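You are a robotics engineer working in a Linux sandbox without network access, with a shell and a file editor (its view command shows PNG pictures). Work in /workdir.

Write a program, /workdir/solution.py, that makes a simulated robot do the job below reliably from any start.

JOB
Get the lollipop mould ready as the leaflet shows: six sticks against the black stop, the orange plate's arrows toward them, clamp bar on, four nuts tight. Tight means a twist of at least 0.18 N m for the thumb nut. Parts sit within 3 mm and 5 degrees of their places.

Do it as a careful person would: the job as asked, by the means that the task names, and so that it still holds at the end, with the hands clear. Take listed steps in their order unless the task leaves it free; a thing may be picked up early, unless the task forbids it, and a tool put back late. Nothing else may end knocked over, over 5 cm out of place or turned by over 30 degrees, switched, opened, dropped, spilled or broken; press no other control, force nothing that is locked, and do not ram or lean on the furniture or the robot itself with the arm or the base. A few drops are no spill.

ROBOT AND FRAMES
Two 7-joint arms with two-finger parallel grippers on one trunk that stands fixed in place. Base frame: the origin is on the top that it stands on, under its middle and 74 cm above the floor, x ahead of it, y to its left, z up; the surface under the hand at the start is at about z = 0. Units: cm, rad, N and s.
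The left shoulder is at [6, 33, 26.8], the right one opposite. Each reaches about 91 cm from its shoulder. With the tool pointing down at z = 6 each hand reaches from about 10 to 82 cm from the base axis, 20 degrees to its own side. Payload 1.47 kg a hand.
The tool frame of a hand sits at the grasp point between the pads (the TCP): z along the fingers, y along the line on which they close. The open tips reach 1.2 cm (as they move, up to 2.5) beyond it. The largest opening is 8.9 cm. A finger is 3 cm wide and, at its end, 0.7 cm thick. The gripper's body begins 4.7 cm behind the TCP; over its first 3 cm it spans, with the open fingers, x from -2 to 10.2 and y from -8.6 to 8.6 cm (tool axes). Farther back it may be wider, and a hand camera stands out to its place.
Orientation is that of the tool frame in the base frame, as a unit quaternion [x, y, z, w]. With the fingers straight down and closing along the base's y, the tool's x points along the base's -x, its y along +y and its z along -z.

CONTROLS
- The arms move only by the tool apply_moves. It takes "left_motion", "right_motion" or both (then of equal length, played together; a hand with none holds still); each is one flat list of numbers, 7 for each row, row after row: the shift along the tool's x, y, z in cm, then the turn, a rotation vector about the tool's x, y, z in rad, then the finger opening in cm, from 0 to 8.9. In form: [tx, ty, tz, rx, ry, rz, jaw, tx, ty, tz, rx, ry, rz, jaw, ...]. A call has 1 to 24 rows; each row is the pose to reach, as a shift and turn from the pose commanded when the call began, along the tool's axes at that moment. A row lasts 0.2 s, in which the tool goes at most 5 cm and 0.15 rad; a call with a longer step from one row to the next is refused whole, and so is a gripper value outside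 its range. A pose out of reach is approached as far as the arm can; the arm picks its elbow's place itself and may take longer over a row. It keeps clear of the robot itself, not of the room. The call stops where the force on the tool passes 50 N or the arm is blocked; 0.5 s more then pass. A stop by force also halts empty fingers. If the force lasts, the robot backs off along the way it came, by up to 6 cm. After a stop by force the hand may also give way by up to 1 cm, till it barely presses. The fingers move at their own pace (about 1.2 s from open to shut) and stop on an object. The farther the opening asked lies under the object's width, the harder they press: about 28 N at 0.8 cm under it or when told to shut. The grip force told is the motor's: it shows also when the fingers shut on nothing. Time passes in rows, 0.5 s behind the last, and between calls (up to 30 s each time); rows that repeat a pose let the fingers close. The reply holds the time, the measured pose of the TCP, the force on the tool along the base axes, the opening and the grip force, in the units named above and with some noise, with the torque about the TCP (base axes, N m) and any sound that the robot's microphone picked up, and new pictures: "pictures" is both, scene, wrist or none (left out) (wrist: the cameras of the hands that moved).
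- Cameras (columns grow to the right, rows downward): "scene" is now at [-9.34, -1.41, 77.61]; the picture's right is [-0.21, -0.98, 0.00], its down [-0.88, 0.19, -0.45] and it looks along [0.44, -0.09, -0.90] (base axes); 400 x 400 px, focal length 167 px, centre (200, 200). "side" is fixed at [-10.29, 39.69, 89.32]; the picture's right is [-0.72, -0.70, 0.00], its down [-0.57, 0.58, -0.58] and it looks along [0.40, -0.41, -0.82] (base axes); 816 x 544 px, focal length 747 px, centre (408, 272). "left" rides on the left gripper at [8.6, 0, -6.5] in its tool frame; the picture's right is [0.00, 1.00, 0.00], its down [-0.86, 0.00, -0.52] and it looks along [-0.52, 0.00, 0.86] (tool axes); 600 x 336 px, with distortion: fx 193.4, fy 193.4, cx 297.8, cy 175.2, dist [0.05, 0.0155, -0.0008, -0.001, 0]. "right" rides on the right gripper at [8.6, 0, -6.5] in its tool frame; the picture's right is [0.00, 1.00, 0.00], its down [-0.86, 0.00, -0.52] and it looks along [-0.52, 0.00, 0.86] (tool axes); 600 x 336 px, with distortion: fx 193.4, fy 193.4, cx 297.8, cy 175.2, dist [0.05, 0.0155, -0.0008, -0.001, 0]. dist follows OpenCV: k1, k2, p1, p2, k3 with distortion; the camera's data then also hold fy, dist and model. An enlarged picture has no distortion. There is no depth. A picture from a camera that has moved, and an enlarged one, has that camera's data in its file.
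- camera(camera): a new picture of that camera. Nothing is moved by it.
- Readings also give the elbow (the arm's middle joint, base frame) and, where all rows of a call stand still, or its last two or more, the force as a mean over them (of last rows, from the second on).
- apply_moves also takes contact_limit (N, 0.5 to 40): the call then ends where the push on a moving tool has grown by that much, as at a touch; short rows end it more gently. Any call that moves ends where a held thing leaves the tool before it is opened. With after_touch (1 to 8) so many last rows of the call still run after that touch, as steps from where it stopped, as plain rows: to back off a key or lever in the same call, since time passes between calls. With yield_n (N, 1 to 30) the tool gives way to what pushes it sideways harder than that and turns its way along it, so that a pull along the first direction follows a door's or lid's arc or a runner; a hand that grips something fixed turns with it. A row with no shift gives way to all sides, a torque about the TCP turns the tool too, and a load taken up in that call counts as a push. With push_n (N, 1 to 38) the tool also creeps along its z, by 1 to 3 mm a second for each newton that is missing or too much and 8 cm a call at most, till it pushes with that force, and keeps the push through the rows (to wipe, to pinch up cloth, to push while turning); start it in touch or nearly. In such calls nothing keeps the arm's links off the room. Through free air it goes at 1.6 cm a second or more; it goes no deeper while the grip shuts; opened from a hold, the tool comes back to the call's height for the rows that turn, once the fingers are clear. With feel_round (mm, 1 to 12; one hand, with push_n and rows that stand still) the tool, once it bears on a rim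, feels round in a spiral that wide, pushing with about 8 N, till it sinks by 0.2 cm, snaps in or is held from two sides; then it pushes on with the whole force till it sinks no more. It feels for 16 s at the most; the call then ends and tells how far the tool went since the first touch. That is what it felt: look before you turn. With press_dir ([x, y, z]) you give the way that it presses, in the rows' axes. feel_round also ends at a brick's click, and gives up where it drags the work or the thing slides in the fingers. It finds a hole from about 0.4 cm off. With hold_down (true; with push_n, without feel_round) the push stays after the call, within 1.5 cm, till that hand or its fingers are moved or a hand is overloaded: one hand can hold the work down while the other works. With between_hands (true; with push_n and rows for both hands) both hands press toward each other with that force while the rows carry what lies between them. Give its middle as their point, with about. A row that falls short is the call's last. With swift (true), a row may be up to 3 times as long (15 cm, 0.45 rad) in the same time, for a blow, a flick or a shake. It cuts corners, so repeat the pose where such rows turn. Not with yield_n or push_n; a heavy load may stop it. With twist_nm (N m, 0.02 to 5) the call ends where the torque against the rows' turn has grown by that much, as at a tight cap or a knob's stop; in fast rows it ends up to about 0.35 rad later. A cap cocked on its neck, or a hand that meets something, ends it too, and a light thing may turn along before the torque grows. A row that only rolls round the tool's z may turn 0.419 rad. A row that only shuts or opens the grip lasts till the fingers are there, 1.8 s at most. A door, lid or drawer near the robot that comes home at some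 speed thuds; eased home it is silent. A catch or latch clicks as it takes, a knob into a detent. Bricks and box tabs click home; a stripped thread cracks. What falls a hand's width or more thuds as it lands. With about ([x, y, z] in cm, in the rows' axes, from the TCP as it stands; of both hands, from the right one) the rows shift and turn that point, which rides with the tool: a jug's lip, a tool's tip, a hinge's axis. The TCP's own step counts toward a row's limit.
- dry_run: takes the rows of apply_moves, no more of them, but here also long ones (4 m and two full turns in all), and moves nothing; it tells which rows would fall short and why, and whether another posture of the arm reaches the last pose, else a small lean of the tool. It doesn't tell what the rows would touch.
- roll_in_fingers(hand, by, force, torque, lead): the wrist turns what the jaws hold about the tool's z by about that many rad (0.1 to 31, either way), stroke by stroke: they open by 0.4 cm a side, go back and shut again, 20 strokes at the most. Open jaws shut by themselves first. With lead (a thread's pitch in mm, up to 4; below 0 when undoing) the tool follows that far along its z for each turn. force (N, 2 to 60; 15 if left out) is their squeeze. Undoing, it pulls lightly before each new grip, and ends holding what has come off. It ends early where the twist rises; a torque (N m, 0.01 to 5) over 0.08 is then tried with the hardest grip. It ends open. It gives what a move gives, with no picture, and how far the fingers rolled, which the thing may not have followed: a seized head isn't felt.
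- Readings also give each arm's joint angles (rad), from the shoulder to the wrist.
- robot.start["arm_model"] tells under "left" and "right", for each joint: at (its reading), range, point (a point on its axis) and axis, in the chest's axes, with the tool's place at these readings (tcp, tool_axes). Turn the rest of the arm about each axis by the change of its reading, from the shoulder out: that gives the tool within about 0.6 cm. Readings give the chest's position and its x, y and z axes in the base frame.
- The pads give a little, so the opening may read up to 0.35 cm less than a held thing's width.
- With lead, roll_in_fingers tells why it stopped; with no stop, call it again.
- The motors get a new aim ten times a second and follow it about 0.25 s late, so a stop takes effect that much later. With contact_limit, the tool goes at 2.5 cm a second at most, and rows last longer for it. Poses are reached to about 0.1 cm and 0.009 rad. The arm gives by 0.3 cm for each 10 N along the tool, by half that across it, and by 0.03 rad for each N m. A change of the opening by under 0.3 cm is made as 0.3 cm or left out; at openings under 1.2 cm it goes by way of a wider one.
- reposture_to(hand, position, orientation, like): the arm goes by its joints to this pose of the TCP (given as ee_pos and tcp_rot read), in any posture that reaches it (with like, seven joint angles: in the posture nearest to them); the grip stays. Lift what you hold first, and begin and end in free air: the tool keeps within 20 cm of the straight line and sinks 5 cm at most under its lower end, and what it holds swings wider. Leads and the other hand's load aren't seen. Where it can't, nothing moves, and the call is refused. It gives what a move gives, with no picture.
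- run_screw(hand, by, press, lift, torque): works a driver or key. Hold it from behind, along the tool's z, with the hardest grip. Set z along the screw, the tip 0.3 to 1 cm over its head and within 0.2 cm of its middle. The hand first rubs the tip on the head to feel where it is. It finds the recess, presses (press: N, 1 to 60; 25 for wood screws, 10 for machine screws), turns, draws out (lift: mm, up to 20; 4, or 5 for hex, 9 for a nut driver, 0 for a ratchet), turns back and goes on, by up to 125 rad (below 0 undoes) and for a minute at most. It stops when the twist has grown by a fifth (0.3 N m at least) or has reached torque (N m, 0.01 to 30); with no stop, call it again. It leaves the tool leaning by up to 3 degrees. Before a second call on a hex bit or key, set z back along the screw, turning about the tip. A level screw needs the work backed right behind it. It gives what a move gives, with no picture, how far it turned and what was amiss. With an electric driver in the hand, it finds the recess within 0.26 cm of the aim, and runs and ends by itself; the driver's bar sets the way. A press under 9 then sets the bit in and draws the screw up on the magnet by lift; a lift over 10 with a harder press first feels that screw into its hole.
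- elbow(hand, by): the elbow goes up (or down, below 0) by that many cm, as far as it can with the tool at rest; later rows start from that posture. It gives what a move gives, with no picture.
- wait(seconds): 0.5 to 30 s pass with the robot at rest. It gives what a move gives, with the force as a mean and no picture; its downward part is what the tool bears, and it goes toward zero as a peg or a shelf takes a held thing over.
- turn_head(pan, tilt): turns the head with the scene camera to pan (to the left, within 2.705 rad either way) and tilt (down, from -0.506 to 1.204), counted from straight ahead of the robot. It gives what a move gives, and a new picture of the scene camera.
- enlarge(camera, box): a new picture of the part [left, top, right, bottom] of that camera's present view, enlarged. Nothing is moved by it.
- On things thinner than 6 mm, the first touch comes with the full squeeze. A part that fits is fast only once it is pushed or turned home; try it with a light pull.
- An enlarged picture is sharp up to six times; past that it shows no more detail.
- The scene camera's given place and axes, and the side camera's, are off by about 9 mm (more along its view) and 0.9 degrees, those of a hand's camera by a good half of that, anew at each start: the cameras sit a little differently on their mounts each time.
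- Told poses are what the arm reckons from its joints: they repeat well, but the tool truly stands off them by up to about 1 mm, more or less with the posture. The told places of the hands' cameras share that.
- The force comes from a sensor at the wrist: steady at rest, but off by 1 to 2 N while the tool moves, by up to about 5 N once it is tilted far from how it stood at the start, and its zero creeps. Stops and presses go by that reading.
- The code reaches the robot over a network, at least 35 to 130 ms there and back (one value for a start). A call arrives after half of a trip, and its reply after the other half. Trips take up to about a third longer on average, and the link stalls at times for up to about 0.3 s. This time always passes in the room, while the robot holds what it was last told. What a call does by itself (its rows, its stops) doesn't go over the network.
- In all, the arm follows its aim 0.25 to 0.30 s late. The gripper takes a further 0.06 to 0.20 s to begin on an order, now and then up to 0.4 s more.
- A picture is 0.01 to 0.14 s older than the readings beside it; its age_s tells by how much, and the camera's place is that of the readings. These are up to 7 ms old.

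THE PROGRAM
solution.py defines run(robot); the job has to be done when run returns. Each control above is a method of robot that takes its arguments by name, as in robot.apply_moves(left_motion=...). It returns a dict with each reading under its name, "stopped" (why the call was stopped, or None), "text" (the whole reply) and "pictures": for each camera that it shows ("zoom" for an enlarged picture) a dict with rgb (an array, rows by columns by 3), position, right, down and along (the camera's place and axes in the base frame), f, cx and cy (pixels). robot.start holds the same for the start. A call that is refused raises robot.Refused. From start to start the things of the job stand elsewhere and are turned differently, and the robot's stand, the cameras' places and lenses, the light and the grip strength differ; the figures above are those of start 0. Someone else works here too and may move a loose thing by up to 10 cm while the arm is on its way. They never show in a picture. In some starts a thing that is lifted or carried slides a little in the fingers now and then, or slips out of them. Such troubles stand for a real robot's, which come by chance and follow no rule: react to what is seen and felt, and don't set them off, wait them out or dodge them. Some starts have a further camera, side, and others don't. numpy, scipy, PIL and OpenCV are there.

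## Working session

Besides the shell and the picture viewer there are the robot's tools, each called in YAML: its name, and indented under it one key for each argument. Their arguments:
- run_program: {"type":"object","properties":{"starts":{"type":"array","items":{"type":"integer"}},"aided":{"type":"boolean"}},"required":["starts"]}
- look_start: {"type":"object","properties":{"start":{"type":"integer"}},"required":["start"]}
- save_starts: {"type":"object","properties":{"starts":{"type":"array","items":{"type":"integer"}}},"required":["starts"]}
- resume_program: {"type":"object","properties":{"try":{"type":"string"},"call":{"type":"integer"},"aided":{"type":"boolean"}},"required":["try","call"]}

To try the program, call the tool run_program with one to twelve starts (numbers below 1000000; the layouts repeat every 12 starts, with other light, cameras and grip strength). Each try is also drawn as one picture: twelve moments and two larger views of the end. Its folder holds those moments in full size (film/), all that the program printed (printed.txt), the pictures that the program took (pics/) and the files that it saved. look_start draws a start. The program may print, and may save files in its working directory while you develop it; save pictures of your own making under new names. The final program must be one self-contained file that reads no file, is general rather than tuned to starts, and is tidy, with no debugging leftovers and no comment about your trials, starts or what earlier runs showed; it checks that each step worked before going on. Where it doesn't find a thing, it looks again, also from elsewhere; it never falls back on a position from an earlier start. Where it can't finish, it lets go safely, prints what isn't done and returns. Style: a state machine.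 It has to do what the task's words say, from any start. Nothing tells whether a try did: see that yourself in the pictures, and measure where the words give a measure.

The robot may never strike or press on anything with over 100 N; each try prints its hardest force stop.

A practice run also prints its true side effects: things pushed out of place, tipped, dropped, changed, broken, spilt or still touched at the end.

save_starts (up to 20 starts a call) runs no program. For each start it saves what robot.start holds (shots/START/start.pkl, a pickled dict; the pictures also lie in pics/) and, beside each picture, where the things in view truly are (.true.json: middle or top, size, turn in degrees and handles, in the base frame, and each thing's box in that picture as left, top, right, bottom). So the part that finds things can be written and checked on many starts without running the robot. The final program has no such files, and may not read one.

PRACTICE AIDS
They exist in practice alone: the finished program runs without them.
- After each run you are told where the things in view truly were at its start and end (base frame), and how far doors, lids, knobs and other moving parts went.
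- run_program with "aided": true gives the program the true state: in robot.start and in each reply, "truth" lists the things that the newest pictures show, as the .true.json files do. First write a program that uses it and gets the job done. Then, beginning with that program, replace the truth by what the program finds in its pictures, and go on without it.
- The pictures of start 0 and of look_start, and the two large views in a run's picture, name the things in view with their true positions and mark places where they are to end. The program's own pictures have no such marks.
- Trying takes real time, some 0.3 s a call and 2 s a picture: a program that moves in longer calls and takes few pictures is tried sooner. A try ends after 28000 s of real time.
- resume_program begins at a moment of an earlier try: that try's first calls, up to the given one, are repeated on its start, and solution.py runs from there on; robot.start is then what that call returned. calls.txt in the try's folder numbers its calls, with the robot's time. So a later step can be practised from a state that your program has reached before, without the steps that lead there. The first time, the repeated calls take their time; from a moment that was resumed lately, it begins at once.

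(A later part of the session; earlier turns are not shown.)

```bash
cd /workdir && cat src/d_parts.py
```

```text
# --------------------------------------------------------------------------------------- parts
# Every part has its long axis along y and its origin in the middle of its underside; a stick's
# origin lies on its axis.  In the mould's frame x runs from the black stop to the cavities.

SLOTS = 4.0 * (np.arange(6) - 2.5)
STUDS = [(3.9, 13.1), (-3.9, -13.1), (3.9, -13.1), (-3.9, 13.1)]
STUD_TOP = 3.9
STOP_FACE = -5.9
THREAD_PITCH = 0.1


class Part(Shape):
    """A kind of thing: its looks, and how it is handled."""

    least_score = 0.55      # How well a patch of colour has to match its outline.
    sides = (0,)            # Turns that keep its outline but change its looks.
    turns = (0, np.pi)      # Turns that make no difference.
    leans = (0,)            # Leans of the hand with which it can be held.
    rest_height = 0.0       # Where its origin usually is before it is picked up.
    tip_height = 0.25       # Where the fingertips go, above its origin.
    corner_shift = 1.6      # How far a leaning pad's lower corner is moved toward its middle.
    off_centre = 0.0        # How far from its middle it is held, to bring its near end into view.
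    room = 1.2              # How much wider than the part the fingers open to take it.

    def __init__(self, size, bottom, top, edges, rods=(), boxes=()):
        super().__init__(edges, rods, [(pose(), low, high) for low, high in boxes])
        self.size, self.bottom, self.top, self.middle = size, bottom, top, (bottom + top) / 2

    def spread(self, across, up, tilt=0.0):
        """Doubt in all six ways, leaving out the turns that do not show."""
        width, length = self.size
        return (across, across, up, min(tilt, 3 / length), tilt * (width > 1),
                across / length * (width != length))

    def corners(self, place, spare=0.0):
        x, y = np.array(self.size) / 2 + spare
        return apply(place, [(a, b, c) for a in (-x, x) for b in np.linspace(-y, y, 7)
                             for c in (self.bottom, self.top)])

    def hull(self, place):
        x, y = np.array(self.size) / 2 + 0.1
        return place, (-x, -y, self.bottom), (x, y, self.top)

    def grips(self):
        """Poses of the tool in the part's frame; a leaning pad holds it by its lower corner."""
        for lean in self.leans:
            along = self.corner_shift * np.sin(lean) + self.off_centre * max(0, 1 - lean / 0.4)
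            tips = (0, -along, self.tip_height + 1.5 * abs(np.sin(lean)))
            tool = downward(tips, np.pi / 2, lean) @ pose((0, 0, -fingertip(self.size[0])))
            yield from (flat((0, 0, 0), side) @ tool for side in self.sides)


class Mould(Part):
    name, colour, sides = "mould", "any", (0, np.pi)

    def __init__(self):
        edges = [rectangle((-6.39, -5.95), (-11.48, 11.48), 2.46, (0.15, 0.8)),
                 line((6.7, -14.5, 2), (6.7, 14.5, 2), 0.6),
                 line((-6.48, -14.4, 1.03), (-6.48, 14.4, 1.03), 0.6)]
        boxes = [((1.1, -14.5, 0), (6.7, 14.5, 2)), ((-6.4, -11.5, 0), (-5.95, 11.5, 2.46))]
        for y in (-1, 1):
            edges += [line((1.1, 14.5 * y, 2), (6.7, 14.5 * y, 2), 0.35),
                      line((-2.4, 14.39 * y, 1.03), (0.5, 14.39 * y, 1.03), 0.3),
                      line((-6.48, 14.39 * y, 1.03), (-5.3, 14.39 * y, 1.03), 0.3)]
        for ends in zip(np.r_[-14.3, SLOTS + 0.495], np.r_[SLOTS - 0.495, 14.3]):
            edges += [rectangle((-4.77, -3.03), ends, 2.28, (0.35, 0.6)),
                      line((1.11, ends[0], 2), (1.11, ends[1], 2), 0.6)]
            boxes.append(((-4.77, ends[0], 0), (-3.03, ends[1], 2.28)))
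        for y in SLOTS:
            edges.append(circle((3.9, y, 2), 1.595, 20, 2.7))
            edges += [line((1.11, y + side, 2), (2.3, y + side, 2), 0.35) for side in (-0.31, 0.31)]
        edges += [circle((x, y, STUD_TOP), 0.19, 8) for x, y in STUDS]
        super().__init__((13.2, 29), 0, 2.4, edges, boxes=boxes)


class Stick(Part):
    name, colour, least_score = "stick", "white", 0.68
    rest_height, tip_height, room = 1.9, -0.55, 1.5
    leans, corner_shift = (0, 0.3, -0.3), 0.5

    def __init__(self):
        ends = [moved(circle((0, 0, 0), 0.24, 7, 0.6),
                      spun(pose((0, end, 0), (np.pi / 2, 0, 0)), side * np.pi / 2))
                for end in (-5, 5) for side in (-1, 1)]
        super().__init__((0.5, 10), -0.25, 0.25, ends, [(line((0, -4.8, 0), (0, 4.8, 0), 0.3), 0.25)],
                         [((-0.16, -4.99, -0.17), (0.16, 4.99, 0.17))])


class Strip(Part):
    """A flat part with a hole for a stud at either end."""

    leans, rest_height = (0, 0.3, 0.5), 1.4

    def __init__(self, width, thickness, cavities=()):
        x, y = (-width / 2, width / 2), (-14.48, 14.48)
        edges = [rectangle(x, y, thickness, (0.15, 0.6)), rectangle(x, y, 0, (0.3, 0.9))]
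        edges += [circle((0, end, thickness), 0.375, 12) for end in (-13.1, 13.1)]
        edges += [circle((0, middle, thickness), 1.6, 20) for middle in cavities]
        super().__init__((width, 29), 0, thickness, edges,
                         boxes=[((x[0], y[0], 0), (x[1], y[1], thickness))])


class Plate(Strip):
    """Its arrows lie along its -x edge and point that way."""

    name, colour, least_score = "orange plate", "orange", 0.35
    sides, turns = (0, np.pi), (0,)

    def __init__(self):
        super().__init__(5.6, 1.0, SLOTS)

    def by_arrows(self, place, views):
        """The pose itself or its half turn, whichever puts the arrows on the dark marks."""
        reds = []
        for turn in self.sides:
            marks = apply(spun(place, turn), [(-2.1, y, self.top) for y in SLOTS])
            reds.append(np.median(np.concatenate(
                [sample(view.tone, view.project(marks[view.shows(marks)]))[:, 0] for view in views])))
        if not min(reds) < 0.85 * max(reds):
            raise Trouble("the plate's arrows cannot be made out")
        return spun(place, self.sides[np.argmin(reds)])


class Bar(Strip):
    name, colour = "clamp bar", "black"
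    tip_height, off_centre = 0.17, 4.2

    def __init__(self):
        super().__init__(1.78, 0.7)


class Nut(Part):
    name, colour = "nut", "brass"
    turns, leans, room = np.radians(np.arange(0, 360, 15)), (0, -0.3, 0.3, -0.5, 0.5), 1.3

    def __init__(self):
        super().__init__((2.5, 2.5), 0, 1.5, [circle((0, 0, 1.5), 1.2, 40), circle((0, 0, 1.5), 0.33, 20)],
                         boxes=[((-1.1, -1.1, 0), (1.1, 1.1, 1.45))])


MOULD, STICK, PLATE, BAR, NUT = Mould(), Stick(), Plate(), Bar(), Nut()
STUD = Shape([circle((0, 0, 0), 0.19, 16)], [(line((0, 0, -0.8), (0, 0, -0.15), 0.06), 0.25)])
```

```bash
cd /workdir && cat src/e_arm.py src/f_driver.py
```

```text
# ----------------------------------------------------------------------------------------- arm

WIDE_OPEN = 8.9
CRUISE_HEIGHT = 12.0    # Of the TCP, for moves by the joints, which may sag on the way.
CARRY_HEIGHT = 8.6      # Of the TCP, for guided moves: a load just clears the studs.
SWINGS = (0, 0.9, -0.9, 1.7, -1.7)
PARKED = np.array([-2.3, 0.05, 1.5, 2.25, 0, 0.85, -0.5])    # The shoulder's motor faces outward.


class Arm:
    """One arm with its gripper and camera."""

    def __init__(self, robot, side):
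        self.robot, self.side = robot, side
        self.sign = 1 if side == "left" else -1
        self.chain = Chain(robot.start["arm_model"][side], np.array(robot.start["chest position"]))
        self.read(robot.start)
        self.jaw = WIDE_OPEN
        self.resting = self.chain.links(self.q)     # Where it is while the other arm works.
        self.other = None
        self.mould = None
        self.load = []
        self.lens = robot.start["pictures"][side]
        self.told_mount = inverse(self.tool) @ told_camera(self.lens)
        self.mount = self.told_mount.copy()
        self.calibrated = False

    def read(self, reply):
        turn = Rotation.from_quat(reply[self.side + "_tcp_rot"]).as_rotvec()
        self.tool = pose(reply[self.side + "_ee_pos"], turn)
        self.q = np.array(reply[self.side + "_joint angles"])
        self.width = reply[self.side + "_grip_width"]
        self.force = np.array(reply[self.side + "_contact_force"])
        self.torque = np.array(reply[self.side + "_wrist_torque"])
        return reply

    # Planning

    def margin(self, q, ends=None):
        """1 for a comfortable posture, 0 at a joint's limit or at an obstacle."""
        foot = (self.chain.forward(q)[2] @ CAMERA_FOOT)[:, :3]
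        floor = 2.2
        if self.mould is not None:
            over = np.all(np.abs(apply(inverse(self.mould), foot)[:, :2]) < (9, 17), 1)
            floor = np.where(over, 4.6, floor)
        room = self.chain.clearance(q, MAST + self.other.resting, self.load, ends)
        return np.min([self.chain.slack(q) / 0.25, room / 3, (foot[:, 2] - floor) / 1.5], 0).clip(max=1)

    def postures(self, goals):
        """Postures for each goal with each swing of the elbow, and their margins."""
        seeds = np.array([self.chain.seed(goal, swing) for goal in goals for swing in SWINGS])
        q, reached = self.chain.solve(np.repeat(goals, len(SWINGS), 0), seeds)
        scores = np.where(reached, self.margin(q) - 0.03 * np.abs(q[:, 2]), -9)
        return q.reshape(len(goals), -1, 7), scores.reshape(len(goals), -1)

    def rate(self, goals):
        """The best posture for each goal, and its margin (below 0 where there is none).

        A goal low over the table also has to leave room for the way down to it.
        """
        q, scores = self.postures(goals)
        above = [raised(goal, max(0, CRUISE_HEIGHT - goal[2, 3])) for goal in goals]
        scores = np.minimum(scores, self.postures(above)[1])
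        return q[np.arange(len(q)), scores.argmax(1)], scores.max(1)

    def first_good(self, goals):
        """The earliest goal that is comfortable to reach, or else the best one."""
        scores = np.minimum(self.rate(goals)[1], 0.6)
        return goals[np.argmax(scores - 1e-3 * np.arange(len(goals)))]

    def polar(self, tool, q):
        """Radius, bearing, height, roll and lean; the roll is unwrapped like the last joint."""
        bearing = self.chain.bearing(tool[:3, 3])
        roll = self.chain.sense * (np.pi - q[6])
        roll += wrap(yaw_of(tool) - bearing - roll)
        return np.array([np.hypot(*(tool[:2, 3] - self.chain.shoulder[:2])), bearing, tool[2, 3],
                         roll, lean_of(tool)])

    def arc(self, stops):
        """Poses, a row apart, that swing round the shoulder through the polar stops."""
        def tool_at(radius, bearing, height, roll, lean):
            place = self.chain.shoulder[:2] + radius * np.array([np.cos(bearing), np.sin(bearing)])
            return downward((*place, height), bearing + roll, lean)

        poses = []
        for a, b in zip(stops, stops[1:]):
            out, around, up, roll, lean = b - a
            length = np.linalg.norm([out, around * max(a[0], b[0]), up])
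            count = int(np.ceil(max(length / 4.5, np.hypot(around + roll, lean) / 0.135) - 0.02))
            poses += [tool_at(*stop) for stop in np.linspace(a, b, count + 1)[1:]]
        return poses

    def is_clear(self, q, goal):
        """Whether a way through these postures is free, or no tighter than its own ends."""
        margins = self.margin(np.vstack([self.q, q]), [self.tool[:3, 3], goal[:3, 3]])
        return margins.min() > min(0.1, margins[0] - 0.1, margins[-1] - 0.1)

    def in_reach(self, poses):
        """Asks the robot itself whether it can follow the poses from where it stands."""
        poses = np.array(poses)
        if len(poses) > 24:
            poses = poses[np.linspace(0, len(poses) - 1, 24).astype(int)]
        reply = self.robot.dry_run(**{self.side + "_motion": self.rows(poses, self.jaw)})
        return "short" not in reply["text"]

    # Moving

    def rows(self, poses, jaw):
        steps = inverse(self.tool) @ np.array(poses)
        turns = turn_of(steps)
        for last, turn in zip(turns, turns[1:]):
            other_way = turn - 2 * np.pi * unit(turn)
            if np.linalg.norm(other_way - last) < np.linalg.norm(turn - last):
                turn[:] = other_way
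        return np.c_[steps[:, :3, 3], turns, np.full(len(steps), jaw)].ravel().tolist()

    def send(self, rows, **options):
        """Plays rows and tells why they were stopped, if they were."""
        self.jaw = rows[-1]
        return self.read(self.robot.apply_moves(**{self.side + "_motion": rows}, **options))["stopped"]

    def follow(self, poses, jaw=None, **options):
        """Goes through the poses; tells whether it got to the last one unhindered."""
        for part in np.array_split(np.array(poses), (len(poses) + 21) // 22):
            stopped = self.send(self.rows(part, self.jaw if jaw is None else jaw), **options)
            if stopped or not self.is_at(part[-1]):
                return False
        return True

    def is_at(self, goal):
        return gap(self.tool, goal) < 0.7 and angle_between(self.tool, goal) < 0.04

    def straight(self, goal, step=4.0):
        change = inverse(self.tool) @ goal
        turn = turn_of(change)
        count = int(max(gap(self.tool, goal) / step, np.linalg.norm(turn) / 0.135)) + 1
        return [self.tool @ pose(share * change[:3, 3], share * turn)
                for share in np.arange(1, count + 1) / count]

    def move(self, goal, jaw=None):
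        """A straight move through free air."""
        if not self.follow(self.straight(goal), jaw):
            raise Trouble(f"the {self.side} hand was stopped on its way")

    def feel(self, goal, force, step=0.15):
        """A slow straight move that ends at a touch; tells whether there was one."""
        return not self.follow(self.straight(goal, step), contact_limit=force)

    def rise(self, height, jaw=None):
        if self.tool[2, 3] < height - 0.5:
            self.move(raised(self.tool, height - self.tool[2, 3]), jaw)

    def fingers(self, jaw):
        if abs(jaw - self.jaw) > 0.01:
            self.send([0, 0, 0, 0, 0, 0, jaw])

    def glide(self, goal, posture, onward):
        """A guided move, low and level: direct, or by open ground where the hand turns freely."""
        start, end = self.polar(self.tool, self.q), self.polar(goal, posture)
        top = max(start[2], end[2], CARRY_HEIGHT)
        up, over = np.r_[start[:2], top, start[3:]], np.r_[end[:2], top, end[3:]]
        hub = [28, np.clip((start[1] + end[1]) / 2, -0.9, 0.9), top]
        if min(start[2], end[2]) > CARRY_HEIGHT - 0.5:
            up, over = start, end
        for stops in ([up, over], [up, np.r_[hub, start[3:]], np.r_[hub, end[3:]], over]):
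            poses = self.arc([start, *stops, end])[:-1] + [goal]
            q, reached = self.chain.solve(np.array(poses),
                                          np.linspace(self.q, posture, len(poses) + 1)[1:])
            if reached.all() and self.is_clear(q, goal) and self.in_reach(poses + onward):
                if not self.follow(poses):
                    raise Trouble(f"the {self.side} hand was stopped on its way")
                return True
        return False

    def swing(self, goal, posture):
        """A move by the joints, which also settles where the elbow goes."""
        self.rise(CRUISE_HEIGHT)
        above = raised(goal, max(0, CRUISE_HEIGHT - goal[2, 3]))
        end = self.chain.solve(above[None], posture[None])[0][0]
        first, last = (np.array([self.chain.sense * np.clip(self.chain.bearing(tool[:3, 3]), -1, 1),
                                 -0.5, 0, 2.45, 0, 1.2, q[6]])
                       for tool, q in ((self.tool, self.q), (goal, end)))
        for stops in ([end], [(first + last) / 2, end], [first, end], [last, end], [first, last, end]):
            way = np.vstack([np.linspace(a, b, 16) for a, b in zip([self.q] + stops, stops)])
            if (self.is_clear(way, above) and self.chain.forward(way)[2][:, 2, 3].min() > CARRY_HEIGHT
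                    and all(self.reposture(stop) for stop in stops[:-1]) and self.reposture(end, above)):
                if not self.is_at(goal):
                    self.move(goal)
                return True
        return False

    def reposture(self, posture, goal=None):
        goal = self.chain.forward(posture[None])[2][0] if goal is None else goal
        try:
            reply = self.read(self.robot.reposture_to(
                hand=self.side, position=goal[:3, 3].tolist(), like=posture.tolist(),
                orientation=Rotation.from_matrix(goal[:3, :3]).as_quat().tolist()))
        except self.robot.Refused:
            return False
        if reply["stopped"] or not self.is_at(goal):
            raise Trouble(f"the {self.side} hand was stopped on its way")
        return True

    def travel(self, goal, onward=(), posture=None):
        """Takes the tool to the goal, in a posture from which it can go on through the onward poses."""
        onward = list(onward)
        if posture is None:
            q, scores = self.postures([goal] + onward)
            if scores.min(0).max() < 0:
                raise Trouble(f"the {self.side} hand cannot get to {goal[:3, 3].round(1)}")
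            posture = q[0, scores.min(0).argmax()]
        near = gap(self.tool, goal) < 15 and np.abs(posture - self.q)[:6].max() < 0.8
        guided = bool(self.load) or near
        if not (guided and self.glide(goal, posture, onward) or self.swing(goal, posture)
                or not guided and self.glide(goal, posture, onward)):
            raise Trouble(f"the {self.side} hand finds no way to {goal[:3, 3].round(1)}")

    def park(self):
        if np.abs(self.q - PARKED).max() > 0.5:
            goal = self.chain.forward(PARKED[None])[2][0]
            if not self.swing(goal, PARKED):
                self.travel(downward(goal[:3, 3], self.chain.bearing(goal[:3, 3])))
                self.swing(goal, PARKED)
        self.resting = self.chain.links(self.q)

    # Looking

    def camera_at(self, target, distance, yaw, lean):
        """The tool pose from which the camera looks straight at the target."""
        tool = downward((0, 0, 0), yaw, lean)
        return shifted(tool, np.array(target) - apply(tool @ self.mount, (0, 0, distance)))

    def look(self, points=None):
        """A picture that just takes in the points; without points, a wide one."""
        height, width = self.lens["rgb"].shape[:2]
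        size = np.array([width, height])
        middle, span = size / 2, 0.85
        if points is not None:
            local = apply(inverse(self.tool @ self.mount), points)
            rays = np.clip(local[:, :2] / np.maximum(local[:, 2:], 0.1), -2, 2)
            rays *= 1 + self.lens.get("dist", [0])[0] * np.sum(rays ** 2, 1, keepdims=True)
            pixels = np.clip(self.lens["f"] * rays + (self.lens["cx"], self.lens["cy"]), 0, size)
            middle = (pixels.min(0) + pixels.max(0)) / 2
            span = np.clip(1.1 * np.max(np.ptp(pixels, axis=0) / size), 1 / 6, 1)
        corner = np.clip(middle - span * size / 2, 0, size - span * size)
        box = np.r_[corner, corner + span * size].round().astype(int).tolist()
        picture = self.robot.enlarge(camera=self.side, box=box)["pictures"]["zoom"]
        self.tool[:3, :3] = (told_camera(picture) @ inverse(self.told_mount))[:3, :3]
        return View(picture, self.tool.copy(), self.mount, self.width)

# ------------------------------------------------------------------------------------ screwing

NUT_SEAT = 3.0          # Height of a tight nut's underside.
TIGHT = 0.2             # N m; the job asks for 0.18.


class Driver:
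    """Turns a nut about its stud with strokes of the hand, from the first yaw to the last."""

    def __init__(self, arm, foot, lean, first, last, posture):
        self.arm, self.foot, self.lean = arm, foot.copy(), lean
        self.first, self.sweep, self.posture = first, first - last, posture
        self.grip = list(NUT.grips())[NUT.leans.index(lean)]
        self.turned = 0.0
        self.slack_twist = 0.0

    @staticmethod
    def sweeps(arm, foot, lean):
        """Stretches (first yaw, last yaw, first posture) through which the hand can turn there."""
        grip = list(NUT.grips())[NUT.leans.index(lean)]
        yaws = -np.arange(0, 2 * np.pi, np.pi / 18)
        q, scores = arm.postures([flat((*foot[:2], NUT_SEAT), yaw) @ grip for yaw in yaws])
        for swing in range(len(SWINGS)):
            ring = np.roll(q[:, swing], -1, 0) - q[:, swing]
            good = scores[:, swing] > 0.3
            onward = np.tile(good & np.roll(good, -1) & (np.abs(ring).max(1) < 0.45), 2)
            for start in np.flatnonzero(onward[:len(yaws)] & ~np.roll(onward, 1)[:len(yaws)]):
                steps = min(np.argmin(onward[start:]), 28)
                if steps >= 3:
                    yield yaws[start], yaws[start] - steps * np.pi / 18, q[start, swing]

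    def tool_at(self, turned):
        return flat(self.foot, self.first - turned) @ self.grip

    def turn_rows(self, angle, jaw, sink=0.0, step=None):
        """Rows that turn clockwise about the stud, and the point that they turn about."""
        to_tool = inverse(self.arm.tool)
        axis = to_tool[:3, :3] @ (0, 0, -1) if self.lean else np.array([0, 0, 1.0])
        count = int(abs(angle) / (step or (0.14 if self.lean else 0.4))) + 1
        shares = np.arange(1, count + 1)[:, None] / count
        rows = np.c_[shares * sink * axis, shares * angle * axis, np.full(count, jaw)]
        return rows.ravel().tolist(), apply(to_tool, self.foot).tolist()

    def twist(self):
        """The torque with which the nut resists, about its stud."""
        lever = (self.arm.tool[:3, 3] - self.foot) / 100
        return (self.arm.torque + np.cross(lever, self.arm.force))[2] - self.slack_twist

    def angle(self):
        """How far the hand is into its stroke."""
        middle = self.sweep / 2
        return middle + wrap(yaw_of(self.tool_at(middle)) - yaw_of(self.arm.tool))

    def regrip(self):
        """Opens, goes back to the start of the stroke and shuts on the nut again."""
        arm, opening = self.arm, NUT.size[0] + 1.0
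        arm.fingers(opening)
        if self.angle() > 0.05:
            rows, about = self.turn_rows(-self.angle(), opening)
            for part in np.array_split(np.reshape(rows, (-1, 7)), 1):
                arm.send(part.ravel().tolist(), about=about)
        if gap(arm.tool, self.tool_at(0)) > 0.04 or angle_between(arm.tool, self.tool_at(0)) > 0.02:
            arm.move(self.tool_at(0))
        self.slack_twist += self.twist()
        arm.fingers(NUT.size[0] - 0.9)
        if abs(arm.width - NUT.size[0]) > 0.3:
            raise Trouble("the fingers did not find the nut on its stud")

    def stroke(self, angle, limit, step=None):
        """Turns the held nut on; tells whether it met resistance."""
        before = self.angle()
        sink = THREAD_PITCH * angle / (2 * np.pi) * (self.foot[2] > NUT_SEAT - 0.1)
        rows, about = self.turn_rows(angle, self.arm.jaw, sink, step)
        stopped = self.arm.send(rows, about=about, twist_nm=limit)
        turned = self.angle() - before
        self.turned += turned
        self.foot[2] -= sink * turned / angle
        return bool(stopped)

    def run_down(self):
        arm = self.arm
        arm.fingers(NUT.size[0] + NUT.room)
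        arm.travel(raised(self.tool_at(0), 3.5), [self.tool_at(0)], self.posture)
        arm.move(raised(self.tool_at(0), 1.6))
        if arm.feel(self.tool_at(0), 5, step=0.3):
            raise Trouble("the fingers met something on the way down")
        if self.lean:
            self.sweep = min(self.sweep, 3.2)
        while self.sweep > 0.4 and not arm.in_reach(
                [self.tool_at(turned) for turned in np.linspace(0, self.sweep, 16)[1:]]):
            self.sweep -= 0.3
        while self.turned < 9 * 2 * np.pi:
            self.regrip()
            if self.stroke(self.sweep, 0.1):
                return
        raise Trouble("the nut does not take its thread")

    def tighten(self):
        for _ in range(30):
            if self.twist() >= TIGHT:
                self.arm.fingers(NUT.size[0] + 1.0)
                return
            if self.angle() > self.sweep - 0.1:
                self.regrip()
            self.stroke(min(0.25, self.sweep - self.angle()), max(0.05, TIGHT + 0.03 - self.twist()), 0.05)
        raise Trouble("the nut does not get tight")
```

```bash
cd /workdir && cat src/g_job.py; cat dev/mk.sh dev/hooks.py dev/t_dev.py
```

```text
# ----------------------------------------------------------------------------------------- job

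# Places (x, y toward the hand's own side, yaw) from which a hand looks over the table.
STATIONS = [(30, 14, 0.3), (30, 42, 0.5), (24, -4, 0), (32, 24, 1.5), (30, -4, -1.4), (32, 50, 1.4)]
# Views of the mould (y on it, yaw, lean, distance) that tell where a camera sits on its hand.
CALIBRATION_VIEWS = [(0, 0, 0.3, 24), (-7, 0.9, 0, 20), (7, 1.8, 0, 20), (0, 2.8, 0.25, 20)]
# Where to try (x, y in the part's frame) if holes and studs miss each other.
RETRY_OFFSETS = [(0, 0), (0, 0), (0, 0.15), (0, -0.15), (0.12, 0), (-0.12, 0)]
TRIES = 7               # For each step.


class Step:
    """One part to put on: where it belongs on the mould, and where it is let go."""

    def __init__(self, part, seat, name):
        self.part, self.seat, self.name = part, pose(seat), name
        self.failures = 0
        self.placed = None      # Its measured pose on the mould, once it is on.


class Job:
    """A state machine: each state is a method that returns the next state."""

    def __init__(self, robot):
        self.robot = robot
        self.left, self.right = Arm(robot, "left"), Arm(robot, "right")
        self.left.other, self.right.other = self.right, self.left
        self.arm = self.left
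        self.todo = [Step(STICK, (STOP_FACE + 5, y, 2.0), f"stick {n}") for n, y in enumerate(SLOTS, 1)]
        self.todo += [Step(PLATE, (3.9, 0, 2.0), PLATE.name), Step(BAR, (-3.9, 0, 2.3), BAR.name)]
        self.todo += [Step(NUT, (x, y, STUD_TOP - 0.3), f"nut {n}") for n, (x, y) in enumerate(STUDS, 1)]
        self.done = []
        self.mould = None       # Its pose.
        self.assembly = MOULD   # Its shape, with all that has been put on.
        self.known = []         # Poses of loose parts of the kind that is needed now.
        self.loose = None       # The one of them that is being fetched.
        self.grip = None        # The tool's pose in that part's frame.
        self.holding = False
        self.target = None      # Where the part is to go, in the base frame.

    def run(self):
        state = self.prepare
        while state:
            try:
                state = state()
            except (Trouble, self.robot.Refused) as trouble:
                if not self.todo or state == self.give_up:
                    break
                print(f"{self.step.name}: {trouble}")
                self.step.failures += 1
                state = self.recover if self.step.failures < TRIES else self.give_up
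        print("Not done: " + ", ".join(step.name for step in self.todo) if self.todo
              else "The mould is ready.")

    @property
    def step(self):
        return self.todo[0]

    @property
    def part(self):
        return self.step.part

    def seat(self):
        return level(self.mould @ self.step.seat)

    # States

    def prepare(self):
        """Clears the view with both arms and finds the mould."""
        for arm in (self.right, self.left) if self.right.tool[1, 3] < -25 else (self.left, self.right):
            arm.park()
        self.find_mould()
        return self.find

    def find(self):
        """Finds a loose part for this step and settles the hand and the grip for it."""
        hands = [self.right, self.left] if isinstance(self.part, Strip) else [self.left, self.right]
        wanted = sum(step.part is self.part for step in self.todo) if self.part is NUT else 1
        for arm in hands:
            if not self.known:
                self.take_turn(arm)
                self.known = self.survey(self.part, wanted)
        if not self.known:
            raise Trouble("no such part is in sight")
        arm, self.grip, index, turn = self.choose_grip(hands)
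        self.loose = spun(self.known.pop(index), turn)
        self.take_turn(arm)
        return self.approach

    def approach(self):
        """Goes above the part and looks at it closely."""
        arm, part = self.arm, self.part
        arm.fingers(part.size[0] + part.room + 2 * (part is BAR))
        pick = self.loose @ self.grip
        arm.travel(raised(pick, CRUISE_HEIGHT - pick[2, 3]), [pick])
        view = arm.look(part.corners(self.loose, 1.5))
        fit = best_fit(part, self.loose, part.spread(1.0, 0.4), part.spread(1.3, 1.5, 0.2), [view])
        if fit.support < 0.6 or part is PLATE and angle_between(
                PLATE.by_arrows(fit.place, [view]), fit.place) > 1:
            raise Trouble("it is not where it was seen")
        self.loose = fit.place
        return self.pick

    def pick(self):
        """Takes the part and lifts it."""
        arm, part = self.arm, self.part
        pick = self.loose @ self.grip
        tips = apply(pick, [(side, 0, fingertip(part.size[0])) for side in (-1.5, 1.5)])
        pick = raised(pick, max(0, 0.08 - tips[:, 2].min()))
        arm.move(raised(pick, part.top - part.tip_height + 0.6), jaw=part.size[0] + part.room)
        if arm.feel(pick, 5, step=0.3):
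            if arm.tool[2, 3] > pick[2, 3] + 0.45:
                raise Trouble("the fingers met something on the way down")
            arm.move(raised(arm.tool, 0.1))
        arm.fingers(max(0, part.size[0] - 0.9))
        if not self.has_hold():
            raise Trouble("the fingers did not get hold of it")
        self.grip = shifted(self.grip, (0, 0, arm.tool[2, 3] - (self.loose @ self.grip)[2, 3]))
        self.holding = True
        width, length = part.size
        arm.load = [(*apply(inverse(self.grip), (0, y, 0)), width / 2)
                    for y in np.linspace(-1, 1, 5) * (length - width) / 2]
        arm.rise(CARRY_HEIGHT)
        return self.carry

    def carry(self):
        """Brings the part over its place, and measures that place."""
        arm, part = self.arm, self.part
        arm.rise(CARRY_HEIGHT)
        seats = [spun(self.seat(), turn) for turn in part.turns]
        q, scores = arm.rate([seat @ self.grip for seat in seats])
        self.target = seats[np.argmax(np.minimum(scores, 0.6) - 0.04 * np.abs(q[:, 6] - arm.q[6]))]
        put = self.target @ self.grip
        aside = self.mould[:3, 0] * 7 * (part is PLATE)
        arm.travel(shifted(put, aside + (0, 0, max(CARRY_HEIGHT - put[2, 3], 3))), [put])
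        before = self.mould
        self.track_mould()
        self.target = level(self.mould @ inverse(before) @ self.target)
        if gap(before, self.mould) > 2:
            return self.carry
        if part is NUT:
            self.target[:3, 3] = self.find_stud() - (0, 0, 0.3)
        return self.lower

    def lower(self):
        """Lines the part up and lowers it till it rests."""
        arm, part = self.arm, self.part
        self.measure_grip()
        offset = (*RETRY_OFFSETS[self.step.failures % len(RETRY_OFFSETS)], 0)
        seat = self.target @ pose(offset if part is not STICK else (0, 0, 0))
        if part is STICK:
            seat = shifted(seat, 0.12 * self.mould[:3, 0])
        put = seat @ self.grip
        entry = {STICK: 0.9, NUT: 0.7}.get(part, STUD_TOP + 0.5 - self.step.seat[2, 3])
        arm.move(raised(put, arm.tool[2, 3] - put[2, 3]))
        for _ in range(4):
            arm.move(raised(put, entry))
            miss = part.corners(arm.tool @ inverse(self.grip)) - part.corners(seat)
            if np.abs(miss[:, :2]).max() < 0.035:
                break
        arm.feel(raised(put, -0.25), 3.5, step=0.12 if part is NUT else 0.2)
        height = arm.tool[2, 3] - put[2, 3]
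        if not self.has_hold():
            raise Trouble("it slipped out of the fingers")
        if height > (0.35 if isinstance(part, Strip) else 0.17):
            raise Trouble(f"it came to rest {10 * height:.0f} mm too high")
        if part is STICK:
            arm.feel(shifted(arm.tool, (0, 0, 0.03) - 0.15 * self.mould[:3, 0]), 2, step=0.06)
        return self.release

    def release(self):
        self.let_go()
        self.arm.rise(CRUISE_HEIGHT)
        return self.inspect

    def inspect(self):
        """Checks that the part sits where it belongs."""
        part = self.part
        view = self.arm.look(part.corners(self.target, 1.5 if part is NUT else 3))
        fit = best_fit(part, self.target, part.spread(0.4, 0.3), part.spread(1.2, 1.5, 0.15), [view],
                       self.assembly.solid(self.mould))
        if fit.support < 0.5:
            raise Trouble("it is not to be seen in its place")
        miss = part.corners(fit.place) - part.corners(self.target)
        if np.abs(miss[:, :2]).max() > 0.25 or miss[:, 2].max() > 0.4:
            self.known.insert(0, fit.place)
            raise Trouble("it does not sit right")
        return self.screw if part is NUT else self.next_step

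    def screw(self):
        """Turns the nut down its stud and tightens it."""
        arm, sweep = self.choose_sweep()
        self.take_turn(arm)
        driver = Driver(arm, self.target[:3, 3], *sweep)
        driver.run_down()
        driver.tighten()
        arm.rise(CRUISE_HEIGHT)
        self.target[2, 3] = driver.foot[2]
        return self.next_step

    def next_step(self):
        step = self.todo.pop(0)
        self.done.append(step)
        self.assembly = self.assembly.joined(step.part, inverse(self.mould) @ self.target)
        if not self.todo:
            return self.finish
        if self.part is not step.part:
            self.known = []
        return self.find

    def recover(self):
        """Starts the step again from wherever the trouble has left it."""
        if self.holding and self.has_hold():
            return self.carry
        self.let_go()
        self.arm.rise(CRUISE_HEIGHT)
        self.known = []
        return self.find if self.mould is not None else self.prepare

    def give_up(self):
        """Sets down what is held where it came from."""
        if self.holding and self.has_hold():
            pick = self.loose @ self.grip
            self.arm.travel(raised(pick, CARRY_HEIGHT - pick[2, 3]), [pick])
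            self.arm.feel(raised(pick, -2.5), 4, step=0.3)
        self.let_go()
        return self.finish

    def finish(self):
        self.arm.park()

    # Hands

    def take_turn(self, arm):
        """Makes this the working arm."""
        if arm is not self.arm:
            self.arm.park()
            self.arm = arm
        arm.mould = self.mould
        if not arm.calibrated:
            self.calibrate()

    def has_hold(self):
        return abs(self.arm.width - self.part.size[0]) < 0.3 and self.arm.jaw < self.part.size[0]

    def let_go(self):
        self.arm.fingers(max(self.arm.jaw, self.part.size[0] + (0.55 if self.part is BAR else 0.9)))
        self.holding, self.arm.load = False, []

    def choose_grip(self, hands):
        """The arm, grip, known part and turn of it with which both pick and put are easiest."""
        part, options = self.part, []
        ways = [(index, turn) for index in range(len(self.known)) for turn in part.turns]
        for arm in hands:
            for grip in part.grips():
                cost = 0.3 * abs(lean_of(grip)) + 0.25 * (arm is not hands[0])
                if options and max(option[0] for option in options) > 0.33 - cost:
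                    continue
                put = arm.rate([spun(self.seat(), turn) @ grip for turn in part.turns])[1].max()
                q, picks = arm.rate([spun(self.known[index], turn) @ grip for index, turn in ways])
                scores = np.minimum(picks, min(put, 0.4)) + 0.02 * picks - 0.015 * np.abs(q[:, 6]) - cost
                if min(picks[scores.argmax()], put) > 0.05:
                    options.append((scores.max(), arm, grip, *ways[scores.argmax()]))
        if not options:
            raise Trouble("no hand can take it to its place")
        return max(options, key=lambda option: option[0])[1:]

    def choose_sweep(self):
        """The arm, and the lean, yaws and posture with which it turns this nut down soonest."""
        options = []
        for arm in (self.arm, self.arm.other):
            arm.mould = self.mould
            for lean in NUT.leans:
                for first, last, posture in Driver.sweeps(arm, self.seat()[:3, 3], lean):
                    seconds = 40 * (2.6 / (first - last) + (2.7 if lean else 1)) + 40 * (arm is not self.arm)
                    options.append((seconds, arm, (lean, first, last, posture)))
                if options and min(option[0] for option in options) < 130:
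                    break
        if not options:
            raise Trouble("no hand has room to turn it")
        return min(options, key=lambda option: option[0])[1:]

    # Eyes

    def survey(self, part, wanted):
        """Looks over the table, from one station after another, till enough parts are found."""
        arm, found = self.arm, []
        if not self.holding:
            arm.fingers(WIDE_OPEN)
        first = 1 if isinstance(part, Strip) else 0
        for x, y, yaw in STATIONS[first:] + STATIONS[:first]:
            views = []
            for back in (0, 6):
                arm.travel(arm.first_good([downward((x - back + out, arm.sign * (y - back), 27),
                                                    arm.sign * (yaw + turn), 0.4)
                                           for out in (0, 5) for turn in (0, 0.5, -0.5)]))
                views.append(arm.look())
            for fit in sightings(views, part):
                place = PLATE.by_arrows(fit.place, views) if part is PLATE else fit.place
                taken = [self.mould @ step.seat for step in self.done if step.part is part]
                if all(gap(place, other) > 1.5 for other in found + taken):
                    found.append(place)
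            if len(found) >= wanted:
                break
        return found

    def find_mould(self):
        mould, self.arm.mould = self.survey(MOULD, 1), None
        if not mould:
            raise Trouble("the mould is not in sight")
        self.mould = self.arm.mould = flat((*mould[0][:2, 3], 0), yaw_of(mould[0]))

    def calibrate(self):
        """Finds where the camera really sits on the hand, from several views of the mould."""
        arm, fits = self.arm, []
        arm.fingers(WIDE_OPEN)
        for y, yaw, lean, distance in CALIBRATION_VIEWS:
            arm.travel(arm.first_good([
                arm.camera_at(apply(self.mould, (0, arm.sign * y + aside, 2)), distance + more,
                              yaw_of(self.mould) + arm.sign * (yaw + turn), lean)
                for more in (0, 4) for aside in (0, -5, 5) for turn in (0, 0.3, -0.3)]))
            view = arm.look(MOULD.corners(self.mould, 1.5))
            fit = Fit(self.assembly, self.mould, (1.6, 1.6, 1.3, 0.015, 0.015, 0.05), [view])
            fit = Fit(self.assembly, fit.place, (0.2, 0.2, 0.2, 0.02, 0.02, 0.01), [view])
            if fit.support > 0.6:
                fits.append(fit)
                arm.mount, self.mould, error = true_mount(fits, arm.told_mount)
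        if len(fits) < 3 or error > 0.0015:
            arm.mount = arm.told_mount
            self.find_mould()
            raise Trouble("the views of the mould do not agree")
        arm.calibrated = True

    def track_mould(self):
        """Measures the mould anew from where the hand is; looks for it if it is not there."""
        arm = self.arm
        hidden = [self.part.hull(arm.tool @ inverse(self.grip))] if self.holding else []
        fit = best_fit(self.assembly, level(self.mould), (0.3, 0.3, 0.15, 0.002, 0.002, 0.015),
                       (1.8, 1.8, 0.2, 0.002, 0.002, 0.1),
                       [arm.look(MOULD.corners(self.mould, 1))], hidden)
        if fit.support < 0.5:
            self.find_mould()
            raise Trouble("the mould was not where it had been")
        self.mould = arm.mould = fit.place

    def find_stud(self):
        """The top of the stud under the held nut, measured from two sides."""
        arm, top = self.arm, raised(self.target, 0.3)
        here = level(arm.tool @ inverse(self.grip))
        views = []
        for turns in (), (1.0, -1.0, 0.6, -0.6, 0):
            if turns:
                arm.travel(arm.first_good([spun(here, turn) @ self.grip for turn in turns]))
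            views.append(arm.look(apply(top, [(x, y, 0) for x in (-1, 1) for y in (-1, 1)])))
        fit = Fit(STUD, top, (0.25, 0.25, 0.05, 0, 0, 0), views, [NUT.hull(here)])
        if fit.support < 0.4:
            raise Trouble("the stud cannot be made out")
        self.target = flat(self.target[:3, 3], yaw_of(arm.tool @ inverse(self.grip)))
        return fit.place[:3, 3]

    def measure_grip(self):
        """Measures how the part lies in the fingers."""
        arm, part = self.arm, self.part
        guess = arm.tool @ inverse(self.grip)
        near_end = [point for point in part.corners(guess, 0.5)
                    if apply(inverse(arm.tool), point)[0] > (-2 if part is STICK else -7)]
        fit = best_fit(part, guess, np.minimum(part.spread(0.5, 0.2), (0.2, 0.5, 1, 0, 0, 0.01)),
                       np.minimum(part.spread(1.5, 0.5, 0.15), (0.3, 1.5, 1, 1, 0, 0.02)),
                       [arm.look(near_end)])
        if not self.has_hold() or fit.support < 0.45:
            raise Trouble("it cannot be made out in the fingers")
        self.grip = inverse(fit.place) @ arm.tool


def run(robot):
    Job(robot).run()
#!/bin/bash
cd /workdir; cat src/[a-z]_*.py > dev/main.py
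if [ -n "$1" ]; then cat dev/main.py dev/hooks.py dev/$1.py > solution.py; else cp dev/main.py solution.py; fi
python3 -m py_compile solution.py; wc -l dev/main.py; date


# ======== development hooks ========
import pickle, time, os, traceback
np.set_printoptions(precision=2, suppress=True, linewidth=200)
VIEWS=[]; NOW={'t':0,'truth':None,'tag':''}
def note(*a): print('   #',*a,file=NOW['spy'].f,flush=True)
def ps(T): return f"{np.round(T[:3,3],2).tolist()} y{np.degrees(yaw_of(T)):.1f} p{T[2,1]:.3f} r{T[2,0]:.3f}"
class Spy:
    def __init__(s,r): s.r=r; s.start=r.start; s.Refused=r.Refused; s.f=open('trace.txt','w'); s.n=0; NOW['truth']=r.start.get('truth'); NOW['spy']=s
    def __getattr__(s,k):
        def call(**kw):
            t=time.time()
            try: rep=getattr(s.r,k)(**kw)
            except s.r.Refused as e:
                print('REFUSED',k,str(e)[:200],file=s.f,flush=True); raise
            s.n+=1
            if 'time' in rep: NOW['t']=rep['time']
            if rep.get('truth'): NOW['truth']=rep['truth']
            h=kw.get('hand') or ('left' if 'left_motion' in kw else 'right' if 'right_motion' in kw else None)
            o=f"{s.n} {NOW['t']:.1f} {k[:5]} "
            if k=='dry_run': o+=rep['text'].replace('\n',' ')[:200]
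            elif h:
                T=pose(rep[h+'_ee_pos'],Rotation.from_quat(rep[h+'_tcp_rot']).as_rotvec())
                o+=f"{h[0].upper()}{len(kw.get(h+'_motion',[]))//7} {rep[h+'_ee_pos']} y{np.degrees(yaw_of(T)):.1f} l{lean_of(T):.2f} w{rep[h+'_grip_width']} g{rep[h+'_grip_force']} F{rep[h+'_contact_force']} T{rep[h+'_wrist_torque']} q{np.round(rep[h+'_joint angles'],1).tolist()} ".replace(', ',',')+rep['text'].split('head pan')[-1].partition('\n')[2].replace('\n',' ')[:200]
            elif k=='enlarge': o+=f"{kw['box']} view{len(VIEWS)}"
            print(o,file=s.f,flush=True)
            return rep
        return call
_look=Arm.look
def look(self,*a,**k):
    v=_look(self,*a,**k)
    VIEWS.append(dict(tag=NOW['tag'],side=self.side,t=NOW['t'],truth=NOW['truth'],rgb=v.rgb,f=v.focal,centre=v.centre,tool=v.tool.copy(),mount=v.mount.copy(),told=self.told_mount,opening=v.opening,fits=[])); v.index=len(VIEWS)-1
    return v
Arm.look=look
_fit=Fit.__init__
def fit_init(self,shape,guess,spread,views,hidden_by=()):
    _fit(self,shape,guess,spread,views,hidden_by)
    name=getattr(shape,'name','stud' if shape is STUD else 'assembly')
    if len(views)==1 or name=='stud': note('fit',name,[v.index for v in views],f'sup {self.support:.2f}',ps(self.place),'d',np.round(self.change*(10,10,10,1e3,1e3,1e3),1).tolist())
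    for v in views: VIEWS[v.index]['fits'].append(dict(name=name,guess=guess,place=self.place,spread=spread,support=self.support,hidden=list(hidden_by),shape=(shape.edges,shape.rods,shape.boxes) if name=='assembly' else None,views=[w.index for w in views]))
Fit.__init__=fit_init
def dump(): pickle.dump(VIEWS,open('views.pkl','wb'))
def _wrap(name):
    f=getattr(Job,name)
    def g(self,*a,**k):
        NOW['tag']=(self.step.name if self.todo else '')+':'+name
        print('==',NOW['tag'],f"t={NOW['t']:.0f} call={NOW['spy'].n}",file=NOW['spy'].f,flush=True)
        try: r=f(self,*a,**k)
        except Trouble as e: note('TROUBLE',name,e); raise
        if name=='survey': note('found',[ps(p) for p in r])
        if name=='calibrate': d=inverse(self.arm.told_mount)@self.arm.mount; note('mount',d[:3,3],turn_of(d)*1e3,ps(self.mould))
        if name=='measure_grip': note('part in tool',ps(inverse(self.grip)))
        if name=='choose_sweep': note('sweep',r[0].side,np.round(r[1][:3],2))
        if name=='next_step' and STOP_AFTER and self.done[-1].name==STOP_AFTER: return None
        return r
    g.__name__=name
    setattr(Job,name,g)
STOP_AFTER=None
for _n in 'prepare find approach pick carry lower release inspect screw next_step recover give_up finish survey calibrate track_mould find_stud measure_grip choose_sweep'.split(): _wrap(_n)
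def run(robot):
    t0=time.time()
    try: Job(Spy(robot)).run()
    except Exception: traceback.print_exc()
    finally: dump()
    print(f"sim {NOW['t']:.0f}s real {time.time()-t0:.0f}s")
TRIES=3
```

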